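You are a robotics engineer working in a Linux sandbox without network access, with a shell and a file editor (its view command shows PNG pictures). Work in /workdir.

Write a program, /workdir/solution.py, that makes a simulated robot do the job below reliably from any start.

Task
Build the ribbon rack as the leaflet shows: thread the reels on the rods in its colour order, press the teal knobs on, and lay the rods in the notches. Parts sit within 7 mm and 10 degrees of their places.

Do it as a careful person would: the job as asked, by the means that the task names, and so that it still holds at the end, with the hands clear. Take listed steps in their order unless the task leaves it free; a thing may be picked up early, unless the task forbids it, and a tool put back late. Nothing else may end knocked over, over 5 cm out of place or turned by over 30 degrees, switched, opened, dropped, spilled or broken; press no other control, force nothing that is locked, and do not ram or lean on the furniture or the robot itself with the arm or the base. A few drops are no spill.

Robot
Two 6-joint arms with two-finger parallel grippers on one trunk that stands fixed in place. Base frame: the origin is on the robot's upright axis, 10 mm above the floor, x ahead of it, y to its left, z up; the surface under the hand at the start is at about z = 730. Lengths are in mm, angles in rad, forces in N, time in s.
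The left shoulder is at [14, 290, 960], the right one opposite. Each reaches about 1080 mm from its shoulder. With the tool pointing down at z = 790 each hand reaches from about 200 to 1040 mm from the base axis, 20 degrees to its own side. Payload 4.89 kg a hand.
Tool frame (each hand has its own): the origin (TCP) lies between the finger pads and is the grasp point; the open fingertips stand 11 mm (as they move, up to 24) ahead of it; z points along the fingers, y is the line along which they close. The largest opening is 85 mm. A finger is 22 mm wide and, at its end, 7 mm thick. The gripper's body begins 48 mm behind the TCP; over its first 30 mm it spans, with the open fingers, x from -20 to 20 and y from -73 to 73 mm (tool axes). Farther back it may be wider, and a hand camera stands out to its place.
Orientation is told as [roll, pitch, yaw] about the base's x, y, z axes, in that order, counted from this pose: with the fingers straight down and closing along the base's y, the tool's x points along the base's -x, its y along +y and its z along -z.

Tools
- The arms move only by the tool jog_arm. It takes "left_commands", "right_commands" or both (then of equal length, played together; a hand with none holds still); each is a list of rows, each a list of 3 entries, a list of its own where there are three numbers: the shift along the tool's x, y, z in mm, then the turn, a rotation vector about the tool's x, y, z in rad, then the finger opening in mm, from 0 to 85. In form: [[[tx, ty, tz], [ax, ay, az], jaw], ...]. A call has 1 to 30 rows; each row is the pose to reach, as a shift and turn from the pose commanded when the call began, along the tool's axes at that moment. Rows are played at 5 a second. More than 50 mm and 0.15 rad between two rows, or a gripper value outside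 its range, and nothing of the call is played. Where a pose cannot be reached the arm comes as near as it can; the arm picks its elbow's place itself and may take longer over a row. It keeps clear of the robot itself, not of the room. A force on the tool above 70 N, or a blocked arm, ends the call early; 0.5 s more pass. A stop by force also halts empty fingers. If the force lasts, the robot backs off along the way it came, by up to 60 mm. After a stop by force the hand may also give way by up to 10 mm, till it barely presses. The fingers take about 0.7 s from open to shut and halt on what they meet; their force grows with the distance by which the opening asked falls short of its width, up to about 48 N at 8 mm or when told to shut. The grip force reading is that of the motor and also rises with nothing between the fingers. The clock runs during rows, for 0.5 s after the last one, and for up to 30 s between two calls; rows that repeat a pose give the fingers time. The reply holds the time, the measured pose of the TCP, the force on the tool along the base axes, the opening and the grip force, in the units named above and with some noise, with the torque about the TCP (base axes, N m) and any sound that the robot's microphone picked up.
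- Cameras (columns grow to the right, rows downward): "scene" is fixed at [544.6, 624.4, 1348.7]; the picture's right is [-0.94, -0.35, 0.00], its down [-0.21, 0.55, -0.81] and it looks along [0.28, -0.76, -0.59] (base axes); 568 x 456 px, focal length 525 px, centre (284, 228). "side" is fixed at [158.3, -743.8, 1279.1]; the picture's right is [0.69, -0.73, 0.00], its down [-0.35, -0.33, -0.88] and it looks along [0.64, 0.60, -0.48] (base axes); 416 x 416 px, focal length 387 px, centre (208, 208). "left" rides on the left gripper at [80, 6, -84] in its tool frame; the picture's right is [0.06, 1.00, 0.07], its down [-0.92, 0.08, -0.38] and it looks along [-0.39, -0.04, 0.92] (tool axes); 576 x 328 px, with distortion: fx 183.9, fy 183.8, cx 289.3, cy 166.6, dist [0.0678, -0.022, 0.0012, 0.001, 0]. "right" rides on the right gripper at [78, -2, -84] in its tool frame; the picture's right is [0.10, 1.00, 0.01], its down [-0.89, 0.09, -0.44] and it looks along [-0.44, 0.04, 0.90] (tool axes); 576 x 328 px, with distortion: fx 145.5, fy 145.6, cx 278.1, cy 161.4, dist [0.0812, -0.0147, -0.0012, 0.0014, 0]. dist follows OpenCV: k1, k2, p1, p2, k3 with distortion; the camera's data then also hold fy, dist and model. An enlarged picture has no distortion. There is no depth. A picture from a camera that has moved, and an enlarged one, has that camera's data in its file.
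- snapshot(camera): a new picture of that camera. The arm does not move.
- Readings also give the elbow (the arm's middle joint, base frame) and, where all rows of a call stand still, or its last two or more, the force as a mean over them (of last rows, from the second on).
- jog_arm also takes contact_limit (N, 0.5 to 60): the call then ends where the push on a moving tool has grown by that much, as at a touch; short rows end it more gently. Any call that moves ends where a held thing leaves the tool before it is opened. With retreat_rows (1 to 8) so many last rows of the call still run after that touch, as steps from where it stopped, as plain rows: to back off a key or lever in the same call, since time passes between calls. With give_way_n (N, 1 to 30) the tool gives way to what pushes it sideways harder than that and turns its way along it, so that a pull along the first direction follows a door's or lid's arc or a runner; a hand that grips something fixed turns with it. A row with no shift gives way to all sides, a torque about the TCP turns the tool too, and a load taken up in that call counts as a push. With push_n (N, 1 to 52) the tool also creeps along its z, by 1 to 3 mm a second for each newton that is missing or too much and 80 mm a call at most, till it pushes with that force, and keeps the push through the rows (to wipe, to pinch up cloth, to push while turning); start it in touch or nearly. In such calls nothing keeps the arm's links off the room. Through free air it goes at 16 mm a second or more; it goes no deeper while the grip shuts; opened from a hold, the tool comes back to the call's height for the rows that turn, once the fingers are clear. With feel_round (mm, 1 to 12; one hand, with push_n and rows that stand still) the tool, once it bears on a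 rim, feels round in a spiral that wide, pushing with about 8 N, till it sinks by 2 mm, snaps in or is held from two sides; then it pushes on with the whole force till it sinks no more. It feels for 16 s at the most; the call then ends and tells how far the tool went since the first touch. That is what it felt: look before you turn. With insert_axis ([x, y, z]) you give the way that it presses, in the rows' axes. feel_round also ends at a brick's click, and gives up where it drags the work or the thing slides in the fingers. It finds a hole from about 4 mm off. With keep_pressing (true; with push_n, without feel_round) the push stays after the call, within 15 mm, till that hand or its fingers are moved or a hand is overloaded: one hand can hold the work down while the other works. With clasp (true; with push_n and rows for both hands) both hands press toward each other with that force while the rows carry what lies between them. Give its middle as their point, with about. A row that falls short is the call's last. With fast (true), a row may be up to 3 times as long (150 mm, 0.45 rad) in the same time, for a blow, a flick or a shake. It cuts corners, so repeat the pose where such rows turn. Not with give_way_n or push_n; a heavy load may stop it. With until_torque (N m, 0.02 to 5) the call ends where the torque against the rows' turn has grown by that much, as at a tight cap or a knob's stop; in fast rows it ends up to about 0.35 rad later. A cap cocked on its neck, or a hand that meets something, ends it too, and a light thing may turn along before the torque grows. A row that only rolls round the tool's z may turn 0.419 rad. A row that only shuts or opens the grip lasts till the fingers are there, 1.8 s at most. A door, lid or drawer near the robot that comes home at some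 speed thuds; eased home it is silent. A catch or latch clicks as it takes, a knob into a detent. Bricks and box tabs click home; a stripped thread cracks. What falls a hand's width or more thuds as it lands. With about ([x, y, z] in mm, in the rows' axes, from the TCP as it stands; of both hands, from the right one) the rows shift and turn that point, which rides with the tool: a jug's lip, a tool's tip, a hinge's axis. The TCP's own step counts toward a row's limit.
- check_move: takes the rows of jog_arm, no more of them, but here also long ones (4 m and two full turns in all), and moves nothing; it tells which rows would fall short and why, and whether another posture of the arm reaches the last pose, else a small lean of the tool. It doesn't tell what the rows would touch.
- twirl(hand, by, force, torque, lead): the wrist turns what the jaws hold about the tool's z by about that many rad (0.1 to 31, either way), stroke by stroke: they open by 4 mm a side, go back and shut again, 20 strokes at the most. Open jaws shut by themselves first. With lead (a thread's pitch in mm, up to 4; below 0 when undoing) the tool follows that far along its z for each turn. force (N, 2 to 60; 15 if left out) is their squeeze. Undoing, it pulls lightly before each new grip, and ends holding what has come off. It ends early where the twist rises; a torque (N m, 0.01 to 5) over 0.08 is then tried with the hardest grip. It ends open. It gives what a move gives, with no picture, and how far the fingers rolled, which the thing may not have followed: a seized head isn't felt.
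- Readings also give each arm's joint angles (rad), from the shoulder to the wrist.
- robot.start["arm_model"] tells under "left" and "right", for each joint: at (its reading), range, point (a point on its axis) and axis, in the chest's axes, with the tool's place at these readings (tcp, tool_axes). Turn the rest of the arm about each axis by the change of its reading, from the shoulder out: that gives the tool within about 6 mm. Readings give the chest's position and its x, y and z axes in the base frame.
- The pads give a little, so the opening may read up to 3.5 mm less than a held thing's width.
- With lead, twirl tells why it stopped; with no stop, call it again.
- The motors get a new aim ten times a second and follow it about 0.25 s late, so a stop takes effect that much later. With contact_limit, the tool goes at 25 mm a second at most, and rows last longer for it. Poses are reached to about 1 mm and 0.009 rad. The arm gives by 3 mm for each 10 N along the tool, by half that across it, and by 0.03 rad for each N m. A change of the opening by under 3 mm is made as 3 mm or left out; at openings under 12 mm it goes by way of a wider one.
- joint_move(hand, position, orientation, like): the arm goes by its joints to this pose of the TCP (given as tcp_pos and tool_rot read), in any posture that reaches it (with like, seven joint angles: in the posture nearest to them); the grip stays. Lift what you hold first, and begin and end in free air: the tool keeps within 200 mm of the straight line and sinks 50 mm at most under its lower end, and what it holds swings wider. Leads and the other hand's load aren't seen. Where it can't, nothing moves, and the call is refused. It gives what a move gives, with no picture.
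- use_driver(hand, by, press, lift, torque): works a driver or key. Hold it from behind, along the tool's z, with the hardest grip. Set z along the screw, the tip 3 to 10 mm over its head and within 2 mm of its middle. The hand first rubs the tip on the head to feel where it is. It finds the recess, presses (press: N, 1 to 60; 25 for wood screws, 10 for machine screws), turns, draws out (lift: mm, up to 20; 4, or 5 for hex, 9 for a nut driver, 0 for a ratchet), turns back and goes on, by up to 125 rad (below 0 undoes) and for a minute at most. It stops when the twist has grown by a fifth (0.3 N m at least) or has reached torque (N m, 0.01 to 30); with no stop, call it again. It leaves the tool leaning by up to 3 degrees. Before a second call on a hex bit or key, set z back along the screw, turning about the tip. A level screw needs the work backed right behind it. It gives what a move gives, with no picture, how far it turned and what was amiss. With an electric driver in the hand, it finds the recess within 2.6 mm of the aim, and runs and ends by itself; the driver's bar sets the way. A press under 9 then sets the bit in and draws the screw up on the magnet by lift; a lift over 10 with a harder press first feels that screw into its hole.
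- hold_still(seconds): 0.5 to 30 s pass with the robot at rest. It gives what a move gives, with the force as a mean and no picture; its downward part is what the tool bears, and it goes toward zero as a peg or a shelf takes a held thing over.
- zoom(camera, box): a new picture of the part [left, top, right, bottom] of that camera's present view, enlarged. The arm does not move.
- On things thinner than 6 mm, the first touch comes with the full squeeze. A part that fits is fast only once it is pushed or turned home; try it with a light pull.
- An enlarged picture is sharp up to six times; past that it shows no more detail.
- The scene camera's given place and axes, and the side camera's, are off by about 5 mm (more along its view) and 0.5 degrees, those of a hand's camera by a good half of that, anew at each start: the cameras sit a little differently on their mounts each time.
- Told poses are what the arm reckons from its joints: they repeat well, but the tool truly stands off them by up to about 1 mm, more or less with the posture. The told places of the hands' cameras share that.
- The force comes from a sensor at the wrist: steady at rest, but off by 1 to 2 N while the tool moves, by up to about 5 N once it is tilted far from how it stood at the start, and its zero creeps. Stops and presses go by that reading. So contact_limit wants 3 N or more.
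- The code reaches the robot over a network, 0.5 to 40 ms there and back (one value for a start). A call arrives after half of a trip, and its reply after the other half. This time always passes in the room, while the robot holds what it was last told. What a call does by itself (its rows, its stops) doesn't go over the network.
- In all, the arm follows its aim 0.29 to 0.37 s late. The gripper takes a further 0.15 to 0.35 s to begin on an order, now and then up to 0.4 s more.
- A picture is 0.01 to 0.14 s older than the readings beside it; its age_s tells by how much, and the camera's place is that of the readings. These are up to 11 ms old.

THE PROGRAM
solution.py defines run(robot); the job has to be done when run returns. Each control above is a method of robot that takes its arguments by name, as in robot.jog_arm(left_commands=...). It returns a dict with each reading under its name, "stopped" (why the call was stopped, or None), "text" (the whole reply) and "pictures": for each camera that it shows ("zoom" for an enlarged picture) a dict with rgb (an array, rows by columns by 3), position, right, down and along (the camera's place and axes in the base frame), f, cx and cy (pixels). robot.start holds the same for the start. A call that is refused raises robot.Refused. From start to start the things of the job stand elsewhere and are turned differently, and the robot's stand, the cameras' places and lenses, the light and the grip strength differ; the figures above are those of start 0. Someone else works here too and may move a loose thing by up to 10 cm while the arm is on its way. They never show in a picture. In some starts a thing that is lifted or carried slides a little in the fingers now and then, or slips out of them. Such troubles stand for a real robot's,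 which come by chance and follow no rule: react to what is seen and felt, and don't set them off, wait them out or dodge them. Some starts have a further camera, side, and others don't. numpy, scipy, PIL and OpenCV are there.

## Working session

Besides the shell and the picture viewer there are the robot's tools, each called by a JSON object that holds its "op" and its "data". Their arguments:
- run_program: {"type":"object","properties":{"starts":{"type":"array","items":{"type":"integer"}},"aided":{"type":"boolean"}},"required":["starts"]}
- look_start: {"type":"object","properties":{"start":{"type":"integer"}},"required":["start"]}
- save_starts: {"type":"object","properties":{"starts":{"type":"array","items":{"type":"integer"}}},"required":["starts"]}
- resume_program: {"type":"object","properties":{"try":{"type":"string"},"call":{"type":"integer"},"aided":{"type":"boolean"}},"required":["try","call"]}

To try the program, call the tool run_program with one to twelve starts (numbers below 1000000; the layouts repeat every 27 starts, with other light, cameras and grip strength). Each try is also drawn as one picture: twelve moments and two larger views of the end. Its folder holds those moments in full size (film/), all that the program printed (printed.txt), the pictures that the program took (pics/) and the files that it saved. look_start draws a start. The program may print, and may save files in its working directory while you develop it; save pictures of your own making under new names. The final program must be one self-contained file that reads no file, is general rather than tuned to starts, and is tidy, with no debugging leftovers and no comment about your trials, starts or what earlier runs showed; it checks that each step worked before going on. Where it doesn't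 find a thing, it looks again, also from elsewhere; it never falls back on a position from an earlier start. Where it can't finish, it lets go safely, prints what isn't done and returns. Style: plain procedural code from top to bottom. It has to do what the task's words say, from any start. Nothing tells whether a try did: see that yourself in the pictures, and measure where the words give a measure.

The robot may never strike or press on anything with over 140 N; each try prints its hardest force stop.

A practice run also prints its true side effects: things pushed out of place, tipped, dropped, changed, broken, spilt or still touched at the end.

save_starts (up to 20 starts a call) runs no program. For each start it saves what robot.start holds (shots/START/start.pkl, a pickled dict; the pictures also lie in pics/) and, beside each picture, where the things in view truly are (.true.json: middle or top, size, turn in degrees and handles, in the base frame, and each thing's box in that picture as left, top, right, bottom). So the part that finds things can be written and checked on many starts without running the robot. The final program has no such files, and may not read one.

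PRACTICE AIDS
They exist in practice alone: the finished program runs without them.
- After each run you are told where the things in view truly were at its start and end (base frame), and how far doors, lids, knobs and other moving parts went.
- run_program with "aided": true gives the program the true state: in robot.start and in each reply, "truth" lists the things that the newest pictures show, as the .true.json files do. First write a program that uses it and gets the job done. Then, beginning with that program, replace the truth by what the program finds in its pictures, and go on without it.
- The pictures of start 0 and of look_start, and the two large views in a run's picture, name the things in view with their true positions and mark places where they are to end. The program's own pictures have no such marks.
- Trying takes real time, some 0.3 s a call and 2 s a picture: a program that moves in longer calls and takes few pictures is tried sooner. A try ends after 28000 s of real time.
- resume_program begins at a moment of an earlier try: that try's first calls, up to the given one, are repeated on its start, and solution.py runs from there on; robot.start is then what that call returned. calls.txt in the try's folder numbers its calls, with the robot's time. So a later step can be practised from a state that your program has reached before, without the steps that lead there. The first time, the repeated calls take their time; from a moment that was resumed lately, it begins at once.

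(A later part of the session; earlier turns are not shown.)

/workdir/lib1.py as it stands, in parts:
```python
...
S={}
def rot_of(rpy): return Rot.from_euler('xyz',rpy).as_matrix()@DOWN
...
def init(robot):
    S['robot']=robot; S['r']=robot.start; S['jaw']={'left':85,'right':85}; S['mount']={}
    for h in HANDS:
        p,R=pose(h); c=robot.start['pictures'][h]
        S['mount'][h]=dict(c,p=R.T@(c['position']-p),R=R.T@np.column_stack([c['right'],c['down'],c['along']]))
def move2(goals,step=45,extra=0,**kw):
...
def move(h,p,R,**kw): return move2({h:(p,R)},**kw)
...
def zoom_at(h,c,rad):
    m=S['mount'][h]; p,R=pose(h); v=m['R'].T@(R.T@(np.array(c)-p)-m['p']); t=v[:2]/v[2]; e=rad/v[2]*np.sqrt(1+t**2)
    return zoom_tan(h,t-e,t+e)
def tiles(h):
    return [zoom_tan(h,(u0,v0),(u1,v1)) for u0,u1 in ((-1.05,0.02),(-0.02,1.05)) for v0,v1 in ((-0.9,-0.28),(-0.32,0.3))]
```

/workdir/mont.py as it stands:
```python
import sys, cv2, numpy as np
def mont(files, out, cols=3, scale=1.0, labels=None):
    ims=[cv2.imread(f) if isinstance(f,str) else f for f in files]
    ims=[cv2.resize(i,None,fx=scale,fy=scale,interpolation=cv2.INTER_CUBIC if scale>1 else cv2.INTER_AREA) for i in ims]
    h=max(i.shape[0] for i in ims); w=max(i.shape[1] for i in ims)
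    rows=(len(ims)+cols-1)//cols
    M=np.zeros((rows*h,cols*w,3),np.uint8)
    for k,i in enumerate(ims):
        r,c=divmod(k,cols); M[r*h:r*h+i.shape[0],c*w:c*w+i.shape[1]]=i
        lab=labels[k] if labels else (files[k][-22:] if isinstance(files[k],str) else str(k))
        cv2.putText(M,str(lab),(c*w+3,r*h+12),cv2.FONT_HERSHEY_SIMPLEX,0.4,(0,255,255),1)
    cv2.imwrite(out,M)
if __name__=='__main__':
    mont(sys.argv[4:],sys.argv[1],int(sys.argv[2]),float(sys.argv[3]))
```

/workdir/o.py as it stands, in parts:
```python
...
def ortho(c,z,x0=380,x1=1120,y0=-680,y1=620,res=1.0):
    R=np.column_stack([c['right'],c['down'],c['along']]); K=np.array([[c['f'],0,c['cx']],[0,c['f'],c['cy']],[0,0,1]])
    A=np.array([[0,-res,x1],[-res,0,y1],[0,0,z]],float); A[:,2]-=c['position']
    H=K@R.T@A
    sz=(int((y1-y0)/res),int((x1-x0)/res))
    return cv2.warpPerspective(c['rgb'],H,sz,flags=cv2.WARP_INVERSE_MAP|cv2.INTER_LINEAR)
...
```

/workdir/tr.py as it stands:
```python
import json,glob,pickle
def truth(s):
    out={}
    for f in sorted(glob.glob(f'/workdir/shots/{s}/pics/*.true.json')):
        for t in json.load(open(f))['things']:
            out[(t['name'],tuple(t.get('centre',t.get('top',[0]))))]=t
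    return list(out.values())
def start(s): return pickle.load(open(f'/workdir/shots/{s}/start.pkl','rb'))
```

View /workdir/v/a.png

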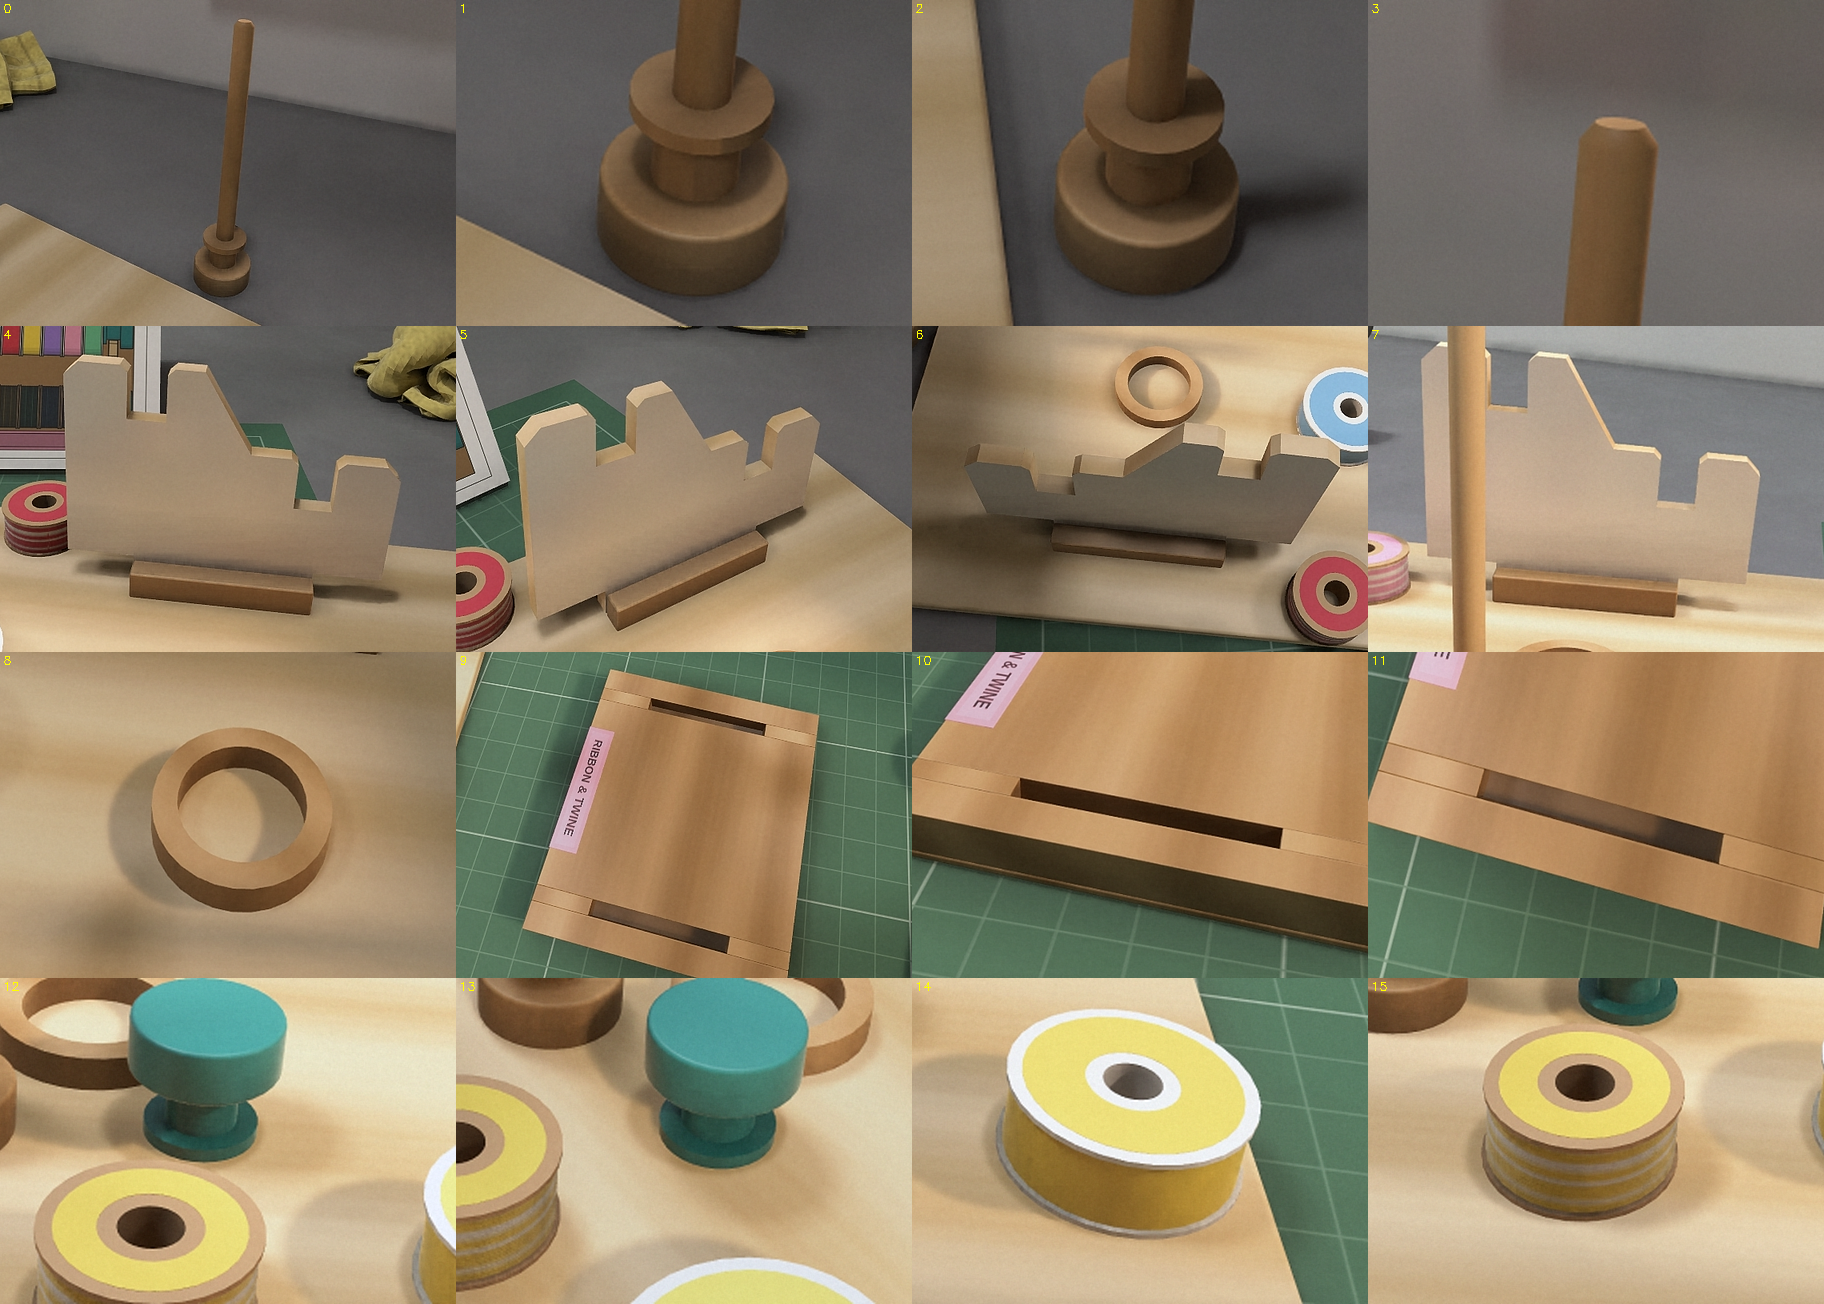

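```bash
cd /workdir; mkdir -p src
cat > src/a_head.py <<'E'
"""Build the ribbon rack: sides into the base, reels onto the rods, knobs on, rods into the notches."""
import itertools

import cv2
import numpy as np
from scipy import ndimage
from scipy.optimize import linear_sum_assignment
from scipy.spatial import cKDTree
from scipy.spatial.transform import Rotation

HANDS = ("left", "right")
OTHER = {"left": "right", "right": "left"}
X, Y, Z = np.eye(3)
FINGERS_DOWN = np.diag([-1.0, 1.0, -1.0])
job = {}
E
cat > src/b_geom.py <<'E'


# ---------------------------------------------------------------- frames and shapes

def unit(v):
    return v / np.maximum(np.linalg.norm(v, axis=-1, keepdims=True), 1e-9)


def length(v):
    return np.linalg.norm(v, axis=-1)


def turn(vector):
    return cv2.Rodrigues(np.asarray(vector, float))[0]


def turn_vector(axes):
    return Rotation.from_matrix(axes).as_rotvec()


def frame(place=(0, 0, 0), axes=np.eye(3)):
    pose = np.eye(4)
    pose[:3, :3], pose[:3, 3] = axes, place
    return pose


def inverse(pose):
    return frame(-pose[:3, :3].T @ pose[:3, 3], pose[:3, :3].T)


def carry(pose, points):
    return np.asarray(points, float) @ pose[:3, :3].T + pose[:3, 3]


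def shifted(pose, by):
    return frame(pose[:3, 3] + by, pose[:3, :3])


def swing(start, end):
    """The smallest rotation that takes one direction to another."""
    axis = np.cross(start, end)
    if length(axis) < 1e-6:
        return np.eye(3) if start @ end > 0 else turn(np.pi * unit(np.cross(start, [0.6, 0.8, 0.1])))
    return turn(unit(axis) * np.arctan2(length(axis), start @ end))


def heading(angle):
    return np.stack([np.cos(angle), np.sin(angle), np.zeros_like(angle)], axis=-1)


def corner_distance(*overs):
    """Signed distance to a solid, from the overshoots along its independent directions."""
    overs = np.stack(overs, axis=-1)
    return length(np.maximum(overs, 0)) + np.minimum(overs.max(-1), 0)


def outline_distance(outline, points):
    start = np.asarray(outline, float)
    run = np.roll(start, -1, axis=0) - start
    u, v = points[..., :1] - start[:, 0], points[..., 1:] - start[:, 1]
    along = np.clip((u * run[:, 0] + v * run[:, 1]) / (run ** 2).sum(1), 0, 1)
    near = np.sqrt(((u - along * run[:, 0]) ** 2 + (v - along * run[:, 1]) ** 2).min(-1))
    crossed = ((v < 0) != (v < run[:, 1])) & ((u * run[:, 1] < v * run[:, 0]) == (run[:, 1] > 0))
    return np.where(crossed.sum(-1) % 2, -near, near)


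def solid_distance(shape, points):
    """Signed distance of points, given in the shape's own frame, from its surface."""
    x, y, z = np.moveaxis(points, -1, 0)
    gaps = [np.full(x.shape, np.inf)]
    for radius, low, high in shape.get("drums", ()):
        gaps.append(corner_distance(np.hypot(x, y) - radius, np.maximum(low - z, z - high)))
    for low, high in shape.get("blocks", ()):
        gaps.append(corner_distance(*np.moveaxis(np.maximum(low - points, points - high), -1, 0)))
    for outline, half in shape.get("plates", ()):
        gaps.append(corner_distance(outline_distance(outline, points[..., 1:]), np.abs(x) - half))
    return np.min(gaps, axis=0)


def shape_edges(shape, pitch, eye=None):
    """Points along a shape's edges and their directions; with an eye, its round flanks too."""
    points, ways, lines = [np.empty((0, 3))], [np.empty((0, 3))], []
    for radius, z in shape.get("circles", ()):
        angles = np.linspace(0, 2 * np.pi, max(16, int(6.3 * radius / pitch)), endpoint=False)
        points.append(radius * heading(angles) + z * Z)
        ways.append(heading(angles + np.pi / 2))
    for loop in shape.get("loops", ()):
        lines += zip(np.array(loop, float), np.roll(loop, -1, axis=0))
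    for radius, low, high in shape.get("drums", ()):
        if eye is None:
            angles = np.arange(4) * np.pi / 2 if high - low > 50 else []
        elif length(eye[:2]) > 1.5 * radius:
            angles = np.arctan2(eye[1], eye[0]) + np.arccos(radius / length(eye[:2])) * np.array([-1, 1])
        else:
            angles = []
        lines += [(radius * heading(a) + low * Z, radius * heading(a) + high * Z) for a in angles]
    for start, end in lines:
        count = int(length(end - start) / pitch)
        points.append(start + np.outer((np.arange(count) + 0.5) / max(count, 1), end - start))
        ways.append(np.tile(unit(end - start), (count, 1)))
    return np.vstack(points), np.vstack(ways)


def hidden_by(shape, points, eye, margin=-0.1):
    """Which points the shape hides from the eye, all in the shape's frame."""
    steps = np.array([0.7, 1.5, 2.5, 4, 6, 8, 10, 12, 14, 17, 20, 24, 28, 33, 39, 46, 54, 63, 74, 90])
    sight = points[:, None] + unit(eye - points)[:, None] * steps[:, None]
    return (solid_distance(shape, sight) < margin).any(1)
E
cat > src/c_see.py <<'E'


# ---------------------------------------------------------------- pictures

def told_camera(picture):
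    axes = np.column_stack([picture["right"], picture["down"], picture["along"]])
    return frame(picture["position"], Rotation.from_matrix(axes).as_matrix())


def camera_of(view):
    return view["told"] @ job["camera_fix"][view["hand"]]


def project(view, points):
    local = carry(inverse(camera_of(view)), points)
    return local[..., :2] / np.maximum(local[..., 2:], 1e-3) * view["f"] + view["centre"]


def rays(view, pixels):
    local = np.concatenate([(pixels - view["centre"]) / view["f"], np.ones_like(pixels[..., :1])], axis=-1)
    return local @ camera_of(view)[:3, :3].T


def in_view(view, pixels):
    rows, columns = view["valid"].shape
    u, v = np.clip(pixels[..., 0], 0, columns - 1), np.clip(pixels[..., 1], 0, rows - 1)
    return view["valid"][v.astype(int), u.astype(int)]


def colours_at(view, points):
    pixels = project(view, points)
    pixels = np.round(pixels[in_view(view, pixels)]).astype(int)
    return view["rgb"][pixels[:, 1], pixels[:, 0]].astype(float)


def edge_key(pixels, angles):
    """Place and direction of an edge as one point, so that near means alike in both."""
    return np.column_stack([pixels, 4 * np.cos(2 * angles), 4 * np.sin(2 * angles)])


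def make_view(hand, picture, valid=None):
    """A picture together with its colour edges, located to a fraction of a pixel."""
    rgb = picture["rgb"]
    valid = np.ones(rgb.shape[:2], bool) if valid is None else valid
    valid = ndimage.binary_erosion(valid, iterations=3)
    soft = np.log(cv2.GaussianBlur(rgb.astype(np.float32), (0, 0), 0.9) + 50)
    du, dv = (cv2.Scharr(soft, cv2.CV_32F, *order) / 32 for order in ((1, 0), (0, 1)))
    uu, uv, vv = (du * du).sum(2), (du * dv).sum(2), (dv * dv).sum(2)
    strength = np.sqrt((uu + vv + np.hypot(uu - vv, 2 * uv)) / 2)
    v, u = np.nonzero(valid & (strength > max(0.012, 3.0 * np.percentile(strength[valid], 30))))
    across = np.arctan2(2 * uv[v, u], (uu - vv)[v, u]) / 2
    step = heading(across)[:, :2]
    pixels = np.column_stack([u, v]).astype(float)
    before, after = (ndimage.map_coordinates(strength, (pixels + k * step).T[::-1], order=1) for k in (-1, 1))
    peak = strength[v, u]
    crest = (peak > before) & (peak >= after) & (2 * peak - before - after > 0.12 * peak)
    pixels += step * ((after - before) / np.maximum(2 * (2 * peak - before - after), 1e-9))[:, None]
    pixels, angles = pixels[crest], across[crest] + np.pi / 2
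    return {"hand": hand, "told": told_camera(picture), "f": picture["f"], "rgb": rgb, "valid": valid,
            "centre": np.array([picture["cx"], picture["cy"]]) - 0.5, "pixels": pixels, "angles": angles,
            "tree": cKDTree(edge_key(pixels, angles))}


def stitch(hand, tiles):
    """One wide view from enlarged pictures that were taken from the same place."""
    f = min(tile["f"] for tile in tiles)
    spans = np.array([[(np.array(corner) - [t["cx"], t["cy"]]) / t["f"] for corner in ((0, 0), t["rgb"].shape[1::-1])]
                      for t in tiles])
    centre = -spans.min((0, 1)) * f
    size = tuple((spans.max((0, 1)) * f + centre).astype(int))
    total, weight = np.zeros(size[::-1] + (3,), np.float32), np.zeros(size[::-1], np.float32)
    for tile in tiles:
        k = f / tile["f"]
        warp = np.array([[k, 0, centre[0] - 0.5 - k * (tile["cx"] - 0.5)], [0, k, centre[1] - 0.5 - k * (tile["cy"] - 0.5)]])
        inner = np.pad(np.ones(np.array(tile["rgb"].shape[:2]) - 4, np.uint8), 2)
        share = cv2.warpAffine(cv2.distanceTransform(inner, cv2.DIST_L1, 3), warp, size)
        image = cv2.warpAffine(tile["rgb"].astype(np.float32), warp, size, flags=cv2.INTER_CUBIC)
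        both = (share > 0.5) & (weight > 0.5)
        if both.any():
            image *= np.median((total[both].sum(1) / weight[both] + 1) / (image[both].sum(1) + 1))
        total += image * share[..., None]
        weight += share
    rgb = np.clip(total / np.maximum(weight, 1e-3)[..., None], 0, None).astype(np.uint16)
    return make_view(hand, dict(tiles[0], rgb=rgb, f=f, cx=centre[0], cy=centre[1]), weight > 0.5)


# ---------------------------------------------------------------- fitting shapes to edges

def visible_edges(shape, pose, view, scale):
    """The edge points of a shape that a view should show, in the shape's frame."""
    eye = carry(inverse(pose), camera_of(view)[:3, 3]) / scale
    points, ways = shape_edges(shape, shape["pitch"], eye)
    keep = in_view(view, project(view, carry(pose, points * scale))) & (length(np.cross(ways, unit(eye - points))) > 0.2)
    keep[keep] = ~hidden_by(shape, points[keep], eye)
    return points[keep], ways[keep]


def match_edges(view, points, ways):
    """For each edge point: the normal of the sight plane through the nearest like edge, and its distance off it."""
    pixels = project(view, points)
    run = project(view, points + 0.1 * ways) - pixels
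    angles = np.arctan2(run[:, 1], run[:, 0])
    eye = camera_of(view)[:3, 3]
    if not len(view["pixels"]):
        return np.zeros_like(points), np.zeros(len(points)), np.full(len(points), 1e3), np.ones(len(points))
    _, nearest = view["tree"].query(edge_key(pixels, angles))
    normals = unit(np.cross(rays(view, view["pixels"][nearest]), ways))
    off = ((points - eye) * normals).sum(1)
    pixel = (points - eye) @ camera_of(view)[:3, 2] / view["f"]
    apart = np.maximum(np.abs(off), (length(view["pixels"][nearest] - pixels) - 1) * pixel)
    apart[np.abs(np.sin(view["angles"][nearest] - angles)) > 0.4] = 1e3
    return normals, off, apart, pixel


def fit(shape, pose, views, slack, reach=4.0, scale=None):
    """Move a shape until its edges lie on those in the views.

    slack tells how far it may shift along and turn about the base axes and how much it may grow.
    Gives the pose, the share of its edges that were found, and the scale.
    """
    scale = job["scale"] if scale is None else scale
    stiffness = np.diag(1 / np.maximum(slack, 1e-5) ** 2)
    moved, found = np.zeros(7), 0.0
    for round_ in range(9):
        if round_ % 5 == 0:
            edges = [(view, *visible_edges(shape, pose, view, scale)) for view in views]
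            edges = [entry for entry in edges if len(entry[1]) >= 10]
            if not edges:
                return pose, 0.0, scale
        normal, pull, hits = stiffness.copy(), -stiffness @ moved, []
        for view, points, ways in edges:
            arms = scale * points @ pose[:3, :3].T
            normals, off, apart, pixel = match_edges(view, pose[:3, 3] + arms, ways @ pose[:3, :3].T)
            fine = 0.5 * pixel + 0.15
            width = np.maximum(reach * 0.65 ** round_, fine)
            weight = 0.2 / fine ** 2 / (1 + (apart / width) ** 2) ** 2
            rows = np.column_stack([normals, np.cross(arms, normals), (arms * normals).sum(1)])
            normal += rows.T @ (rows * weight[:, None])
            pull -= rows.T @ (weight * off)
            hits.append(apart < 1.5 * fine)
        step = np.linalg.solve(normal, pull)
        moved += step
        pose, scale = frame(pose[:3, 3] + step[:3], turn(step[3:6]) @ pose[:3, :3]), scale * (1 + step[6])
        found = np.concatenate(hits).mean()
    return pose, found, scale
E
cat > dev.py <<'E'
import glob,pickle,json,time,sys
for _f in sorted(glob.glob('/workdir/src/[a-y]_*.py')): exec(compile(open(_f).read(),_f,'exec'))
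from mont import mont
from tr import truth,start
np.set_printoptions(precision=2,suppress=True,linewidth=200)
job.update(camera_fix={h:np.eye(4) for h in HANDS},scale=0.96)
def draw(view,items,mag=1,edges=False,crop=None):
    im=np.clip(view['rgb'],0,255).astype(np.uint8)[:,:,::-1].copy()
    im=cv2.resize(im,None,fx=mag,fy=mag,interpolation=cv2.INTER_CUBIC)
    def dot(px,c):
        for u,v in np.round((px+0.5)*mag-0.5).astype(int):
            if 0<=v<im.shape[0] and 0<=u<im.shape[1]: im[v,u]=c
    if edges: dot(view['pixels'],(0,255,0))
    for sh,T in items:
        p,w=visible_edges(dict(sh,pitch=sh['pitch']/2),T,view,job['scale']); dot(project(view,carry(T,p*job['scale'])),(255,0,0))
    if crop is not None:
        c=(project(view,crop[0])+0.5)*mag; im=cv2.getRectSubPix(im,(crop[1],crop[1]),(float(round(c[0]))+.5,float(round(c[1]))+.5))
    return im
E
cat > t1.py <<'E'
from dev import *
from scipy.optimize import least_squares
D=pickle.load(open('runs/005_start0/survey.pkl','rb'))
t=time.time(); V=[stitch(h,d[h]) for d in D for h in HANDS]; print(time.time()-t,[len(v['pixels']) for v in V],V[0]['rgb'].shape,V[0]['f'])
def reel(R,a,b,c): return dict(drums=[(R-1,-9,9)],circles=[(a,9),(b,9),(c,9)],pitch=3)
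SH={'ribbon':reel(25,6,10,22),'twine':reel(20,6,9.5,17.5)}
obs=[];P=[]
for t in truth(0):
    if not t['name'].endswith('reel'): continue
    sh=SH[t['name'].split()[1]]; P.append(np.array(t['centre'])+[0,0,8.64])
    for v in V:
        if not in_view(v,project(v,np.array(t['centre'])+30*heading(np.arange(8.)))).all(): continue
        T,q,s=fit(sh,frame(t['centre']),[v],[9,9,0,0,0,0,0.02],reach=8)
        T,q,s=fit(sh,T,[v],[9,9,0,0,0,0,0.02],reach=8)
        if q>0.8: obs.append((v,len(P)-1,project(v,carry(T,[0,0,9*s]))))
print(len(obs))
def res(x):
    for k,h in enumerate(HANDS): job['camera_fix'][h]=frame(x[6*k:6*k+3],turn(x[6*k+3:6*k+6]/1000))
    Q=x[12:].reshape(-1,3)
    return np.concatenate([project(v,Q[i])-px for v,i,px in obs]+[x[:12]/30])
r=least_squares(res,np.r_[np.zeros(12),np.ravel(P)],loss='soft_l1',f_scale=0.3); e=res(r.x)
print(r.x[:12],np.std(e),np.median(abs(e))); print(r.x[12:].reshape(-1,3)-P)
pickle.dump(job['camera_fix'],open('fix0.pkl','wb'))
cv2.imwrite('v/a.png',draw(V[4],[],1,True))
E
python3 t1.py
```

```text
1.4588685035705566 [58984, 57912, 58477, 61455, 57265, 52265, 58076, 52063, 60470, 59723, 58683, 63907, 61059, 63885] (611, 1101, 3) 512.1
44
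[-1.53 -3.85 -5.34  1.73 -0.93 -1.96 -0.51 -0.63 -0.12  3.47  7.78 -1.97] 0.10395845669654985 0.05665561912053363
[[-2.54 -1.14  3.67]
 [-0.74  0.55 -0.41]
 [-0.48 -0.12 -0.69]
 [-0.27  0.49 -0.72]
 [-0.37 -0.31 -0.6 ]
 [-0.59  0.48 -0.61]
 [ 0.19 -0.08 -0.76]
 [-0.92  0.45 -0.41]
 [-0.28  0.23 -0.76]
 [-0.13  0.36 -0.67]
 [-0.09 -0.22 -0.76]]
```

View /workdir/v/a.png

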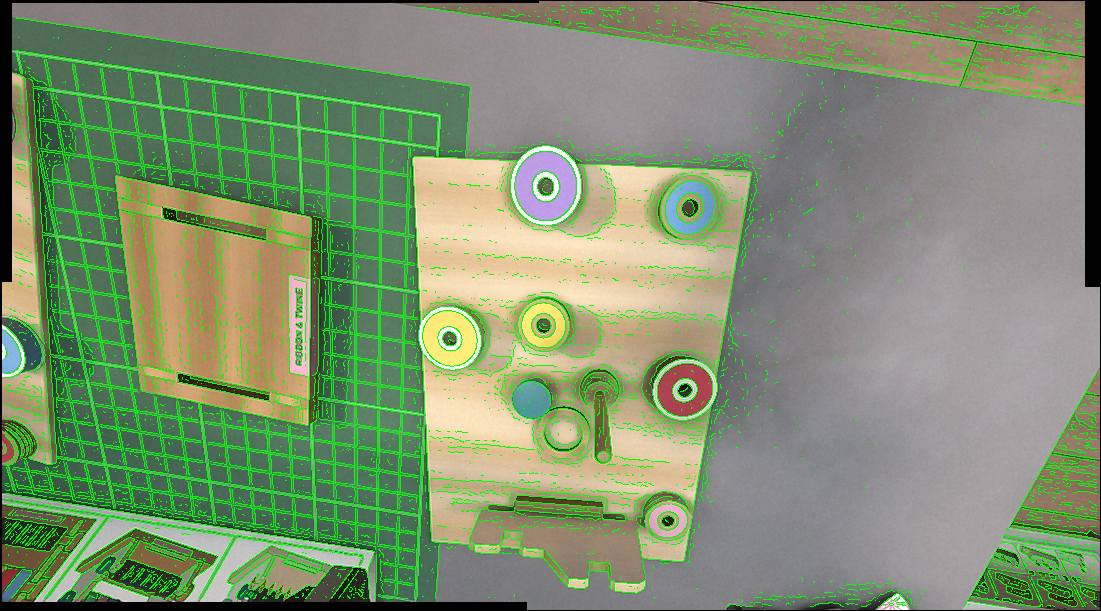

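```bash
cd /workdir; cat > t2.py <<'E'
from dev import *
job['camera_fix']=pickle.load(open('fix0.pkl','rb'))
D=pickle.load(open('runs/006_start0/close.pkl','rb'))
V={k:[make_view(h,p) for h,p in v] for k,v in D.items()}
def rect(v,o,a,b,ra,rb,k):
    A,B=np.meshgrid(np.arange(ra[0],ra[1],1/k),np.arange(rb[1],rb[0],-1/k))
    px=project(v,np.array(o)+0.96*(A[...,None]*a+B[...,None]*b)).astype(np.float32)
    im=cv2.remap(v['rgb'],px[...,0],px[...,1],cv2.INTER_CUBIC)[:,:,::-1].copy()
    for x in range(ra[0],ra[1],10): im[::3,int((x-ra[0])*k)]=(0,0,255) if x%50==0 else (255,255,0)
    for y in range(rb[1],rb[0],-10): im[int((rb[1]-y)*k),::3]=(0,0,255) if y%50==0 else (255,255,0)
    return im
if __name__=='__main__':
    a=heading(np.radians(75.));n=heading(np.radians(165.))
    i1=rect(V['side'][0],np.array([873,-442,738])+3.84*n,a,Z,(-80,80),(-10,110),5)
    a=heading(np.radians(172.))
    i2=rect(V['base'][2],[790,-140,747.4],a,np.cross(Z,a),(-90,90),(-80,80),3.75)
    v=V['knob'][0]; print(project(v,np.array([[833,104,738.],[833,104,765.]])))
    cv2.imwrite('v/a.png',np.hstack([i1,i2]))
E
python3 t2.py
```

```text
[[293.44 161.36]
 [282.99 278.37]]
```

View /workdir/v/a.png

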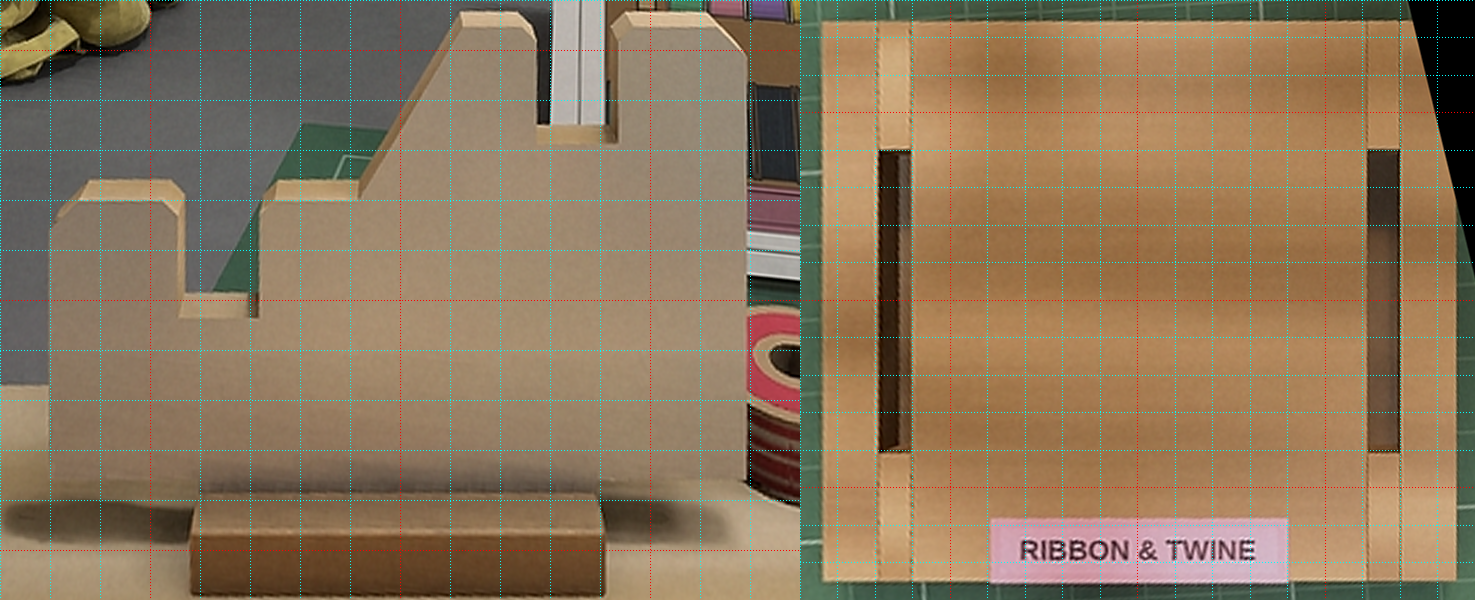

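```bash
cd /workdir; cat > pf.py <<'E'
from dev import *
def pfit(build,par,T,views,free,reach=2,its=14,s=0.96):
    names=list(par); x=np.array([par[n] for n in names],float); x0=x.copy()
    for it in range(its):
        A=[];b=[];W=[]
        sh=build(**dict(zip(names,x)))
        for vi,v in enumerate(views):
            eye=carry(inverse(T),camera_of(v)[:3,3])/s
            p,w=shape_edges(sh,0.5013,eye)
            keep=in_view(v,project(v,carry(T,p*s)))&~hidden_by(sh,p,eye)
            if keep.sum()<5: continue
            P=carry(T,p[keep]*s); n,off,ap,px=match_edges(v,P,w[keep]@T[:3,:3].T)
            J=[]
            for k in range(len(x)):
                y=x.copy(); y[k]+=1e-7; p2,_=shape_edges(build(**dict(zip(names,y))),0.5013,eye)
                J.append((((p2-p)[keep]*s@T[:3,:3].T)*n).sum(1)/1e-7)
            A.append(np.column_stack(J+[n,np.cross(P-T[:3,3],n)])); b.append(off); W.append(1/(1+(ap/max(reach*0.7**it,0.25))**2)**2)
        A=np.vstack(A);b=np.concatenate(b);W=np.concatenate(W)
        K=np.diag(np.r_[np.full(len(x),0.05),[0.001 if f else 1e12 for f in free]])
        d=np.linalg.solve(A.T@(A*W[:,None])+K,-A.T@(W*b)-K@np.r_[x-x0,np.zeros(6)])
        x+=d[:len(x)]; T=frame(T[:3,3]+d[-6:-3],turn(d[-3:])@T[:3,:3])
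    print({n:round(float(v),2) for n,v in zip(names,x)},T[:3,3],'w',W.mean().round(2))
    return build(**dict(zip(names,x))),T
E
cat > t3.py <<'E'
from t2 import *
from pf import pfit
def reel(R,a,b,c,h): return dict(drums=[(R-1.5,0,h)],circles=[(a,h),(b,h),(c,h),(R,h),(R,0)],pitch=1)
out=[]
sh,T=pfit(reel,dict(R=25,a=6,b=10,c=22,h=18),frame([798,44,738]),V['rib'],[1,1,1,0,0,0]); out.append(draw(V['rib'][0],[(sh,T)]))
sh,T=pfit(reel,dict(R=20,a=6,b=9.5,c=17.5,h=18),frame([784,114,738]),V['tw'],[1,1,1,0,0,0]); out.append(draw(V['tw'][0],[(sh,T)]))
def rod(R,h1,rn,h2,rc,h3,r,h4,rt,h5): return dict(drums=[(R,0,h1),(rn,h1,h2),(rc,h2,h3),(r,h3,h4)],circles=[(R-.3,0.3),(R-.3,h1),(rc,h2),(rc,h3),(rt,h5),(rn,h1),(r,h3)],pitch=1)
sh,T=pfit(rod,dict(R=16,h1=12,rn=7.5,h2=24,rc=12,h3=27,r=5,h4=147,rt=3,h5=150),frame([743,-554,730]),V['rod']+V['head']+V['tip'],[1,1,1,0,0,0],3); out+=[draw(V['head'][0],[(sh,T)]),draw(V['tip'][0],[(sh,T)])]
def knob(R,h1,rn,h2,rc,h3): return dict(drums=[(rc,0,h1),(rn,h1,h2),(R,h2,h3)],circles=[(rc,0),(rc,h1),(R-.3,h2),(R-.3,h3),(rn,h1)],pitch=1)
par=dict(R=16,h1=3,rn=7.5,h2=15,rc=12,h3=27)
best=max((fit(knob(**par),frame([833+dx,104+dy,738]),V['knob'],[9,9,0,0,0,0,0]) for dx in range(-4,17,6) for dy in range(-8,9,6)),key=lambda r:r[1])
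sh,T=pfit(knob,par,best[0],V['knob'],[1,1,1,0,0,0],3); out.append(draw(V['knob'][1],[(sh,T)]))
def side(e,lo,c,n0,n1,b0,m,k0,k1,hi,b1,t):
    o=[(-e,0),(-e,lo-c),(c-e,lo),(-n1-m,lo),(-n1,lo-m),(-n1,b0),(-n0,b0),(-n0,lo-m),(m-n0,lo),(k0,lo),(k1,hi),(n0-m,hi),(n0,hi-m),(n0,b1),(n1,b1),(n1,hi-m),(n1+m,hi),(e-c,hi),(e,hi-c),(e,0)]
    return dict(plates=[(o,t)],loops=[[(x,a,b) for a,b in o] for x in (-t,t)],pitch=2)
sh,T=pfit(side,dict(e=70,lo=56,c=5.5,n0=28,n1=44,b0=32.5,m=3.5,k0=-9,k1=13,hi=91,b1=67.5,t=4),frame([873,-442,751.5],turn(Z*np.radians(-15))),V['side'],[1,1,1,1,1,1]); out.append(draw(V['side'][1],[(sh,T)]))
def box(x0,x1,y0,y1,z): return [(x0,y0,z),(x1,y0,z),(x1,y1,z),(x0,y1,z)]
def base(a,b,s0,s1,l,lx,ly,h): return dict(blocks=[(np.array([-a,-b,-h]),np.array([a,b,0]))],loops=[box(-a,a,-b,b,0),box(-a,a,-b,b,-h),box(s0,s1,-l,l,0),box(-s0,-s1,-l,l,0),box(-lx,lx,-b,ly,0)],pitch=3)
sh,T=pfit(base,dict(a=85,b=75,s0=60.5,s1=69.5,l=40.5,lx=40,ly=-58,h=18),frame([790,-140,747.5],turn(Z*np.radians(172))),V['base']+V['slot'],[1,1,1,0,0,1])
def ring(a,b,h): return dict(circles=[(a,h),(b,h),(b,0)],drums=[(b,0,h)],pitch=1)
best=max((fit(ring(18,23,8),frame([800+dx,-420+dy,738]),V['ring'],[9,9,0,0,0,0,0]) for dx in range(-6,7,6) for dy in range(-6,7,6)),key=lambda r:r[1])
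pfit(ring,dict(a=18,b=23,h=8),best[0],V['ring'],[1,1,1,0,0,0])
mont([o[::-1,::-1][:,60:-60].copy() for o in out],'v/a.png',3,1)
E
python3 t3.py
```

```text
{'R': 24.99, 'a': 5.85, 'b': 9.45, 'c': 21.89, 'h': 16.58} [797.73  43.99 738.25] w 0.66
{'R': 19.96, 'a': 5.84, 'b': 9.41, 'c': 16.96, 'h': 16.73} [783.31 114.37 738.17] w 0.6
{'R': 16.01, 'h1': 11.29, 'rn': 7.11, 'h2': 24.78, 'rc': 11.91, 'h3': 27.83, 'r': 4.86, 'h4': 147.0, 'rt': 3.23, 'h5': 149.21} [ 742.22 -554.    730.54] w 0.64
{'R': 15.91, 'h1': 0.08, 'rn': 7.51, 'h2': 13.22, 'rc': 11.9, 'h3': 24.57} [838.55 108.78 739.81] w 0.64
{'e': 69.9, 'lo': 56.26, 'c': 5.93, 'n0': 27.84, 'n1': 44.07, 'b0': 32.76, 'm': 2.94, 'k0': -8.13, 'k1': 12.92, 'hi': 91.21, 'b1': 67.7, 't': 4.04} [ 873.35 -442.61  751.04] w 0.56
{'a': 84.7, 'b': 75.03, 's0': 60.89, 's1': 69.48, 'l': 40.5, 'lx': 39.78, 'ly': -57.63, 'h': 17.22} [ 789.86 -139.59  747.27] w 0.57
{'a': 18.5, 'b': 22.9, 'h': 6.83} [ 793.9  -426.38  738.45] w 0.2
```

View /workdir/v/a.png

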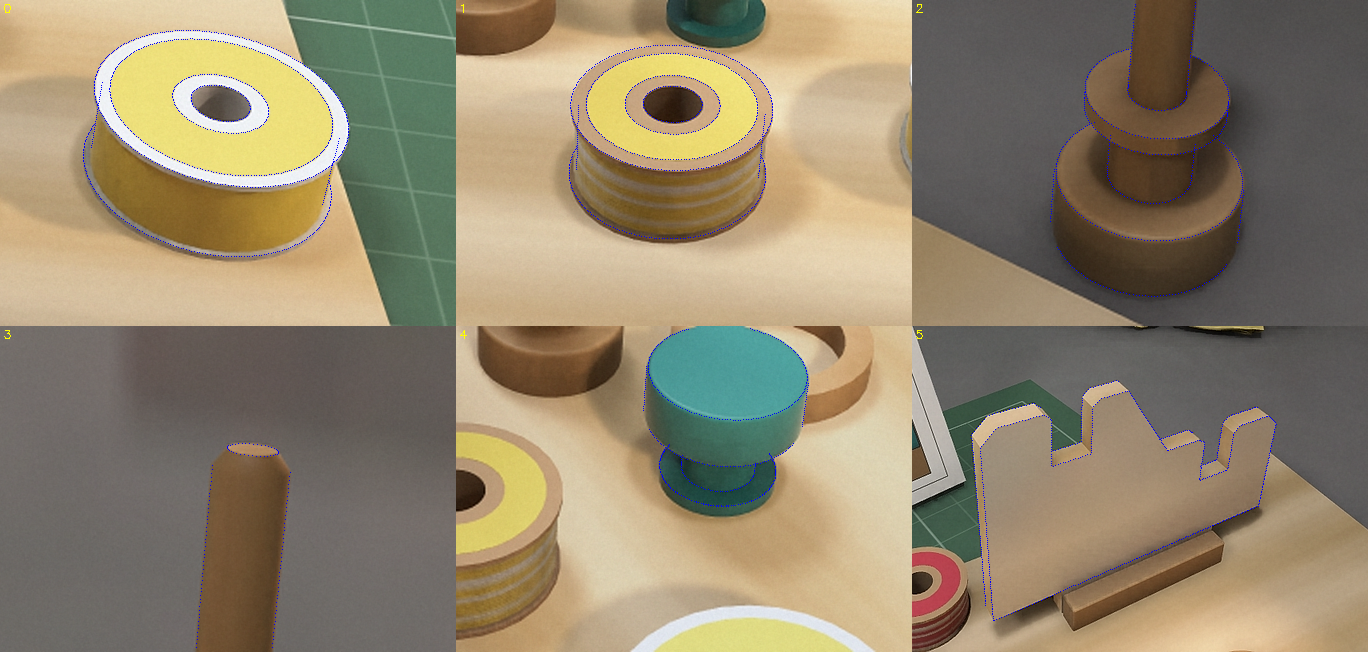

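```bash
cd /workdir
cat > src/a_head.py <<'E'
"""Build the ribbon rack: sides into the base, reels onto the rods, knobs on, rods into the notches."""
import itertools

import cv2
import numpy as np
from scipy import ndimage
from scipy.optimize import least_squares, linear_sum_assignment
from scipy.spatial import cKDTree
from scipy.spatial.transform import Rotation

HANDS = ("left", "right")
OTHER = {"left": "right", "right": "left"}
X, Y, Z = np.eye(3)
FINGERS_DOWN = np.diag([-1.0, 1.0, -1.0])


def rectangle(x0, x1, y0, y1, z):
    return [(x0, y0, z), (x1, y0, z), (x1, y1, z), (x0, y1, z)]


def reel_shape(radius):
    return {"drums": [(radius, -8.8, 8.8)], "pitch": 3,
            "circles": [(r, z) for r in (5.9, 9.45, radius - 3.05, radius) for z in (-8.8, 8.8)]}


# The kit's proportions in mm. Its actual size is measured as one factor, job["scale"].
SIDE_OUTLINE = [(-70, 0), (-70, 50.3), (-64, 56.3), (-47, 56.3), (-44, 53.3), (-44, 32.8), (-28, 32.8), (-28, 53.3),
                (-25, 56.3), (-8, 56.3), (13, 91.3), (25, 91.3), (28, 88.3), (28, 67.8), (44, 67.8), (44, 88.3),
                (47, 91.3), (64, 91.3), (70, 85.3), (70, 0), (40, 0), (40, -14), (-40, -14), (-40, 0)]
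SHAPES = {
    "ribbon": reel_shape(25),
    "twine": reel_shape(20),
    "rod": {"drums": [(16, 0, 12), (7.1, 12, 25.3), (12, 25.3, 28.3), (4.9, 28.3, 147.5)], "pitch": 2.5,
            "circles": [(15.7, 0.5), (15.7, 12), (12, 25.3), (12, 28.3), (3.2, 150)]},
    "knob": {"drums": [(12, 0, 3), (7.5, 3, 16), (16, 16.3, 27.7)], "pitch": 2,
             "circles": [(5.2, 0), (12, 0), (12, 3), (15.7, 16.3), (15.7, 27.7)]},
    "side": {"plates": [(SIDE_OUTLINE, 4)], "pitch": 4,
             "loops": [[(x, y, z) for y, z in SIDE_OUTLINE] for x in (-4, 4)]},
    "base": {"blocks": [((-85, -75, -18), (85, 75, 0))], "pitch": 4,
             "loops": [rectangle(-85, 85, -75, 75, 0), rectangle(-40, 40, -75, -57.6, 0),
                       rectangle(60.6, 69.4, -40.5, 40.5, 0), rectangle(-69.4, -60.6, -40.5, 40.5, 0)]},
}
job = {}
E
cat src/[a-c]_*.py lib1.py > solution.py; python3 - >> solution.py <<'E'
import pickle
f=pickle.load(open('/workdir/fix0.pkl','rb')); print('FIX=',{k:v.tolist() for k,v in f.items()})
E
cat >> solution.py <<'E'
def grip(h,w):
    S['jaw'][h]=w; S['r']=S['robot'].jog_arm(**{h+'_commands':[[[0,0,0],[0,0,0],w]]}); return S['r']
def rep(tag,h):
    r=S['r']; print(tag,r['time'],r[h+'_tcp_pos'],r[h+'_wrist_force'],r[h+'_width'],r[h+'_grasp_force'],r['stopped'],[l for l in r['text'].split('\n') if not l.startswith(('left_','right_','chest','time','left joints','right joints'))])
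def run(robot):
    init(robot); out={}; job.update(camera_fix={k:np.array(v) for k,v in FIX.items()},scale=0.96)
    np.set_printoptions(precision=2,suppress=True)
    def shot(n,h,c,r):
        p=zoom_at(h,c,r); out.setdefault(n,[]).append((h,p,{k:frame(*pose(k)) for k in HANDS},S['r']['left_width'])); pickle.dump(out,open('close.pkl','wb')); return make_view(h,p)
    def go(h,p,R):
        move(h,p,R); move(h,p,R)
    move2({'left':((600,150,950),rot_of([0,0,0])),'right':((600,-200,1030),rot_of([0,-0.95,1.57]))},extra=2)
    shot('g','right',[600,150,1040],130)
    move('left',(600,150,950),rot_of([0,0,1.57]),extra=2)
    for w in (85,55,30,0):
        grip('left',w); rep('w','left'); shot('g','right',[600,150,1000],85)
    grip('left',70)
    move2({'left':((600,400,980),rot_of([0,0,0])),'right':((700,-300,980),rot_of([0,0,0]))})
    h='right'; side=frame([873.35,-442.6,751.04],turn(Z*np.radians(-15)))
    grip(h,35); R=rot_of([0,0,np.radians(75)]); p=carry(side,[0,5,64])
    move(h,p+[0,0,120],R); move(h,p+[0,0,60],R); v=shot('side',h,carry(side,[0,0,30]),70); side,q,_=fit(SHAPES['side'],side,[v],[3,3,.1,0,0,.05,0]); print(q,side[:3,3])
    R=side[:3,:3]@rot_of([0,0,np.pi/2]); p=carry(side,[0,5,64]); go(h,p,R); grip(h,0); rep('grip',h)
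    move(h,p+[0,0,30],R,step=8); rep('lift',h); move(h,p+[0,0,80],R,extra=2)
    held=inverse(frame(p,R))@side
    T=frame(*pose(h))@held; v=shot('held',h,carry(T,[0,0,20]),70); shot('tab',h,carry(T,[0,-40,-8]),15)
    T2,q,_=fit(SHAPES['side'],T,[v],[2,2,2,.03,.03,.03,0]); d=inverse(T)@T2; print('inhand',q,d[:3,3],turn_vector(d[:3,:3])*57)
    base=frame([789.86,-139.59,747.27],turn(Z*np.radians(172)))
    G=base@frame([65*.96,0,60])@inverse(held); move(h,p+[0,0,80],rot_of([0,0,0])); move(h,G[:3,3],G[:3,:3],extra=2)
    move('left',(600,0,900),rot_of([0,-0.7,-0.7]),extra=2); shot('tab','left',carry(base,[62,0,55]),35); shot('tab','left',carry(base,[62,-38,52]),12); move('left',(600,400,980),rot_of([0,0,0]))
    v=shot('held',h,base[:3,3],90); base,q,_=fit(SHAPES['base'],base,[v],[3,3,.1,0,0,.05,0]); print('base',q,base[:3,3])
    G=base@frame([65*.96,0,0])@inverse(held); go(h,G[:3,3]+[0,0,18],G[:3,:3]); print(G[:3,3]); rep('above',h)
    move(h,G[:3,3]-[0,0,1],G[:3,:3],step=2,contact_limit=6); rep('down',h)
    S['r']=robot.jog_arm(right_commands=[[[0,0,0],[0,0,0],0]]*5,push_n=20,feel_round=3); rep('feel',h)
    S['r']=robot.jog_arm(right_commands=[[[0,0,0],[0,0,0],0]]*5,push_n=40); rep('push',h)
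    grip(h,35); rep('open',h); move(h,G[:3,3]+[0,0,100],G[:3,:3],extra=2); shot('held',h,base[:3,3],90)
    rod=np.array([742.3,-554,730]); R=rot_of([0,0,0]); move(h,[720,-300,930],R)
    for c,w,yaw in (([831,-332],66,0),([663,-297],66,-1.0),([632,-397],56,-1.3)):
        R=rot_of([0,0,yaw]); S['jaw'][h]=w; move(h,c+[930],R); move(h,c+[800],R); go(h,c+[763.5],R); grip(h,0); rep('grip',h); move(h,c+[920],R); rep('up',h)
        go(h,rod+[0,0,175],R); shot('reel',h,rod+[0,0,155],40)
        move(h,rod+[0,0,104],R,step=5,contact_limit=4); rep('thread',h); grip(h,w); rep('open',h); move(h,rod+[0,0,200],R,extra=2); shot('reel',h,rod+[0,0,70],70)
    move(h,[742,-554,1000],R); move(h,[600,-350,1000],rot_of([0,0,0]))
    h='left'; c=[838.5,108.8]; R=rot_of([0,0,1.4]); S['jaw'][h]=46; move(h,c+[950],R); move(h,[838.5,90,930],R)
    R=turn(X*0.35)@R; p=np.array(c+[759])-R[:,2]*12; move(h,p-R[:,2]*130,R); move(h,p,R,step=15); move(h,p,R); grip(h,0); rep('grip',h); move(h,p-R[:,2]*180,R); rep('up',h)
    p=p+[832-c[0],160-c[1],144]; move(h,p+[0,0,25],R); go(h,p+[0,0,5],R)
    v=shot('knob',h,[832,160,890],30); K,q,_=fit(SHAPES['knob'],frame([832,160,887]),[v],[3,3,.3,0,0,0,0]); print('knob',q,K[:3,3])
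    v=shot('knob',h,[832,160,800],70); Rd,q,_=fit(SHAPES['rod'],frame([832,160,738]),[v],[3,3,.3,0,0,0,0]); print('rod',q,Rd[:3,3]); print(p)
    move(h,p-[0,0,14],R,step=2,contact_limit=4); rep('down',h)
    for n in (8,16,24,32,42,52):
        S['r']=robot.jog_arm(left_commands=[[[0,0,0],[0,0,0],0]]*4,push_n=n,insert_axis=(R.T@-Z).tolist()); rep('push%d'%n,h)
    grip(h,50); rep('open',h); move(h,p+[0,0,40],R,extra=2); v=shot('knob',h,[832,160,880],30)
    K,q,_=fit(SHAPES['knob'],frame([832,160,872]),[v],[.5,.5,5,0,0,0,0]); print('knob',q,K[:3,3])
E
```

```text
(no output)
```

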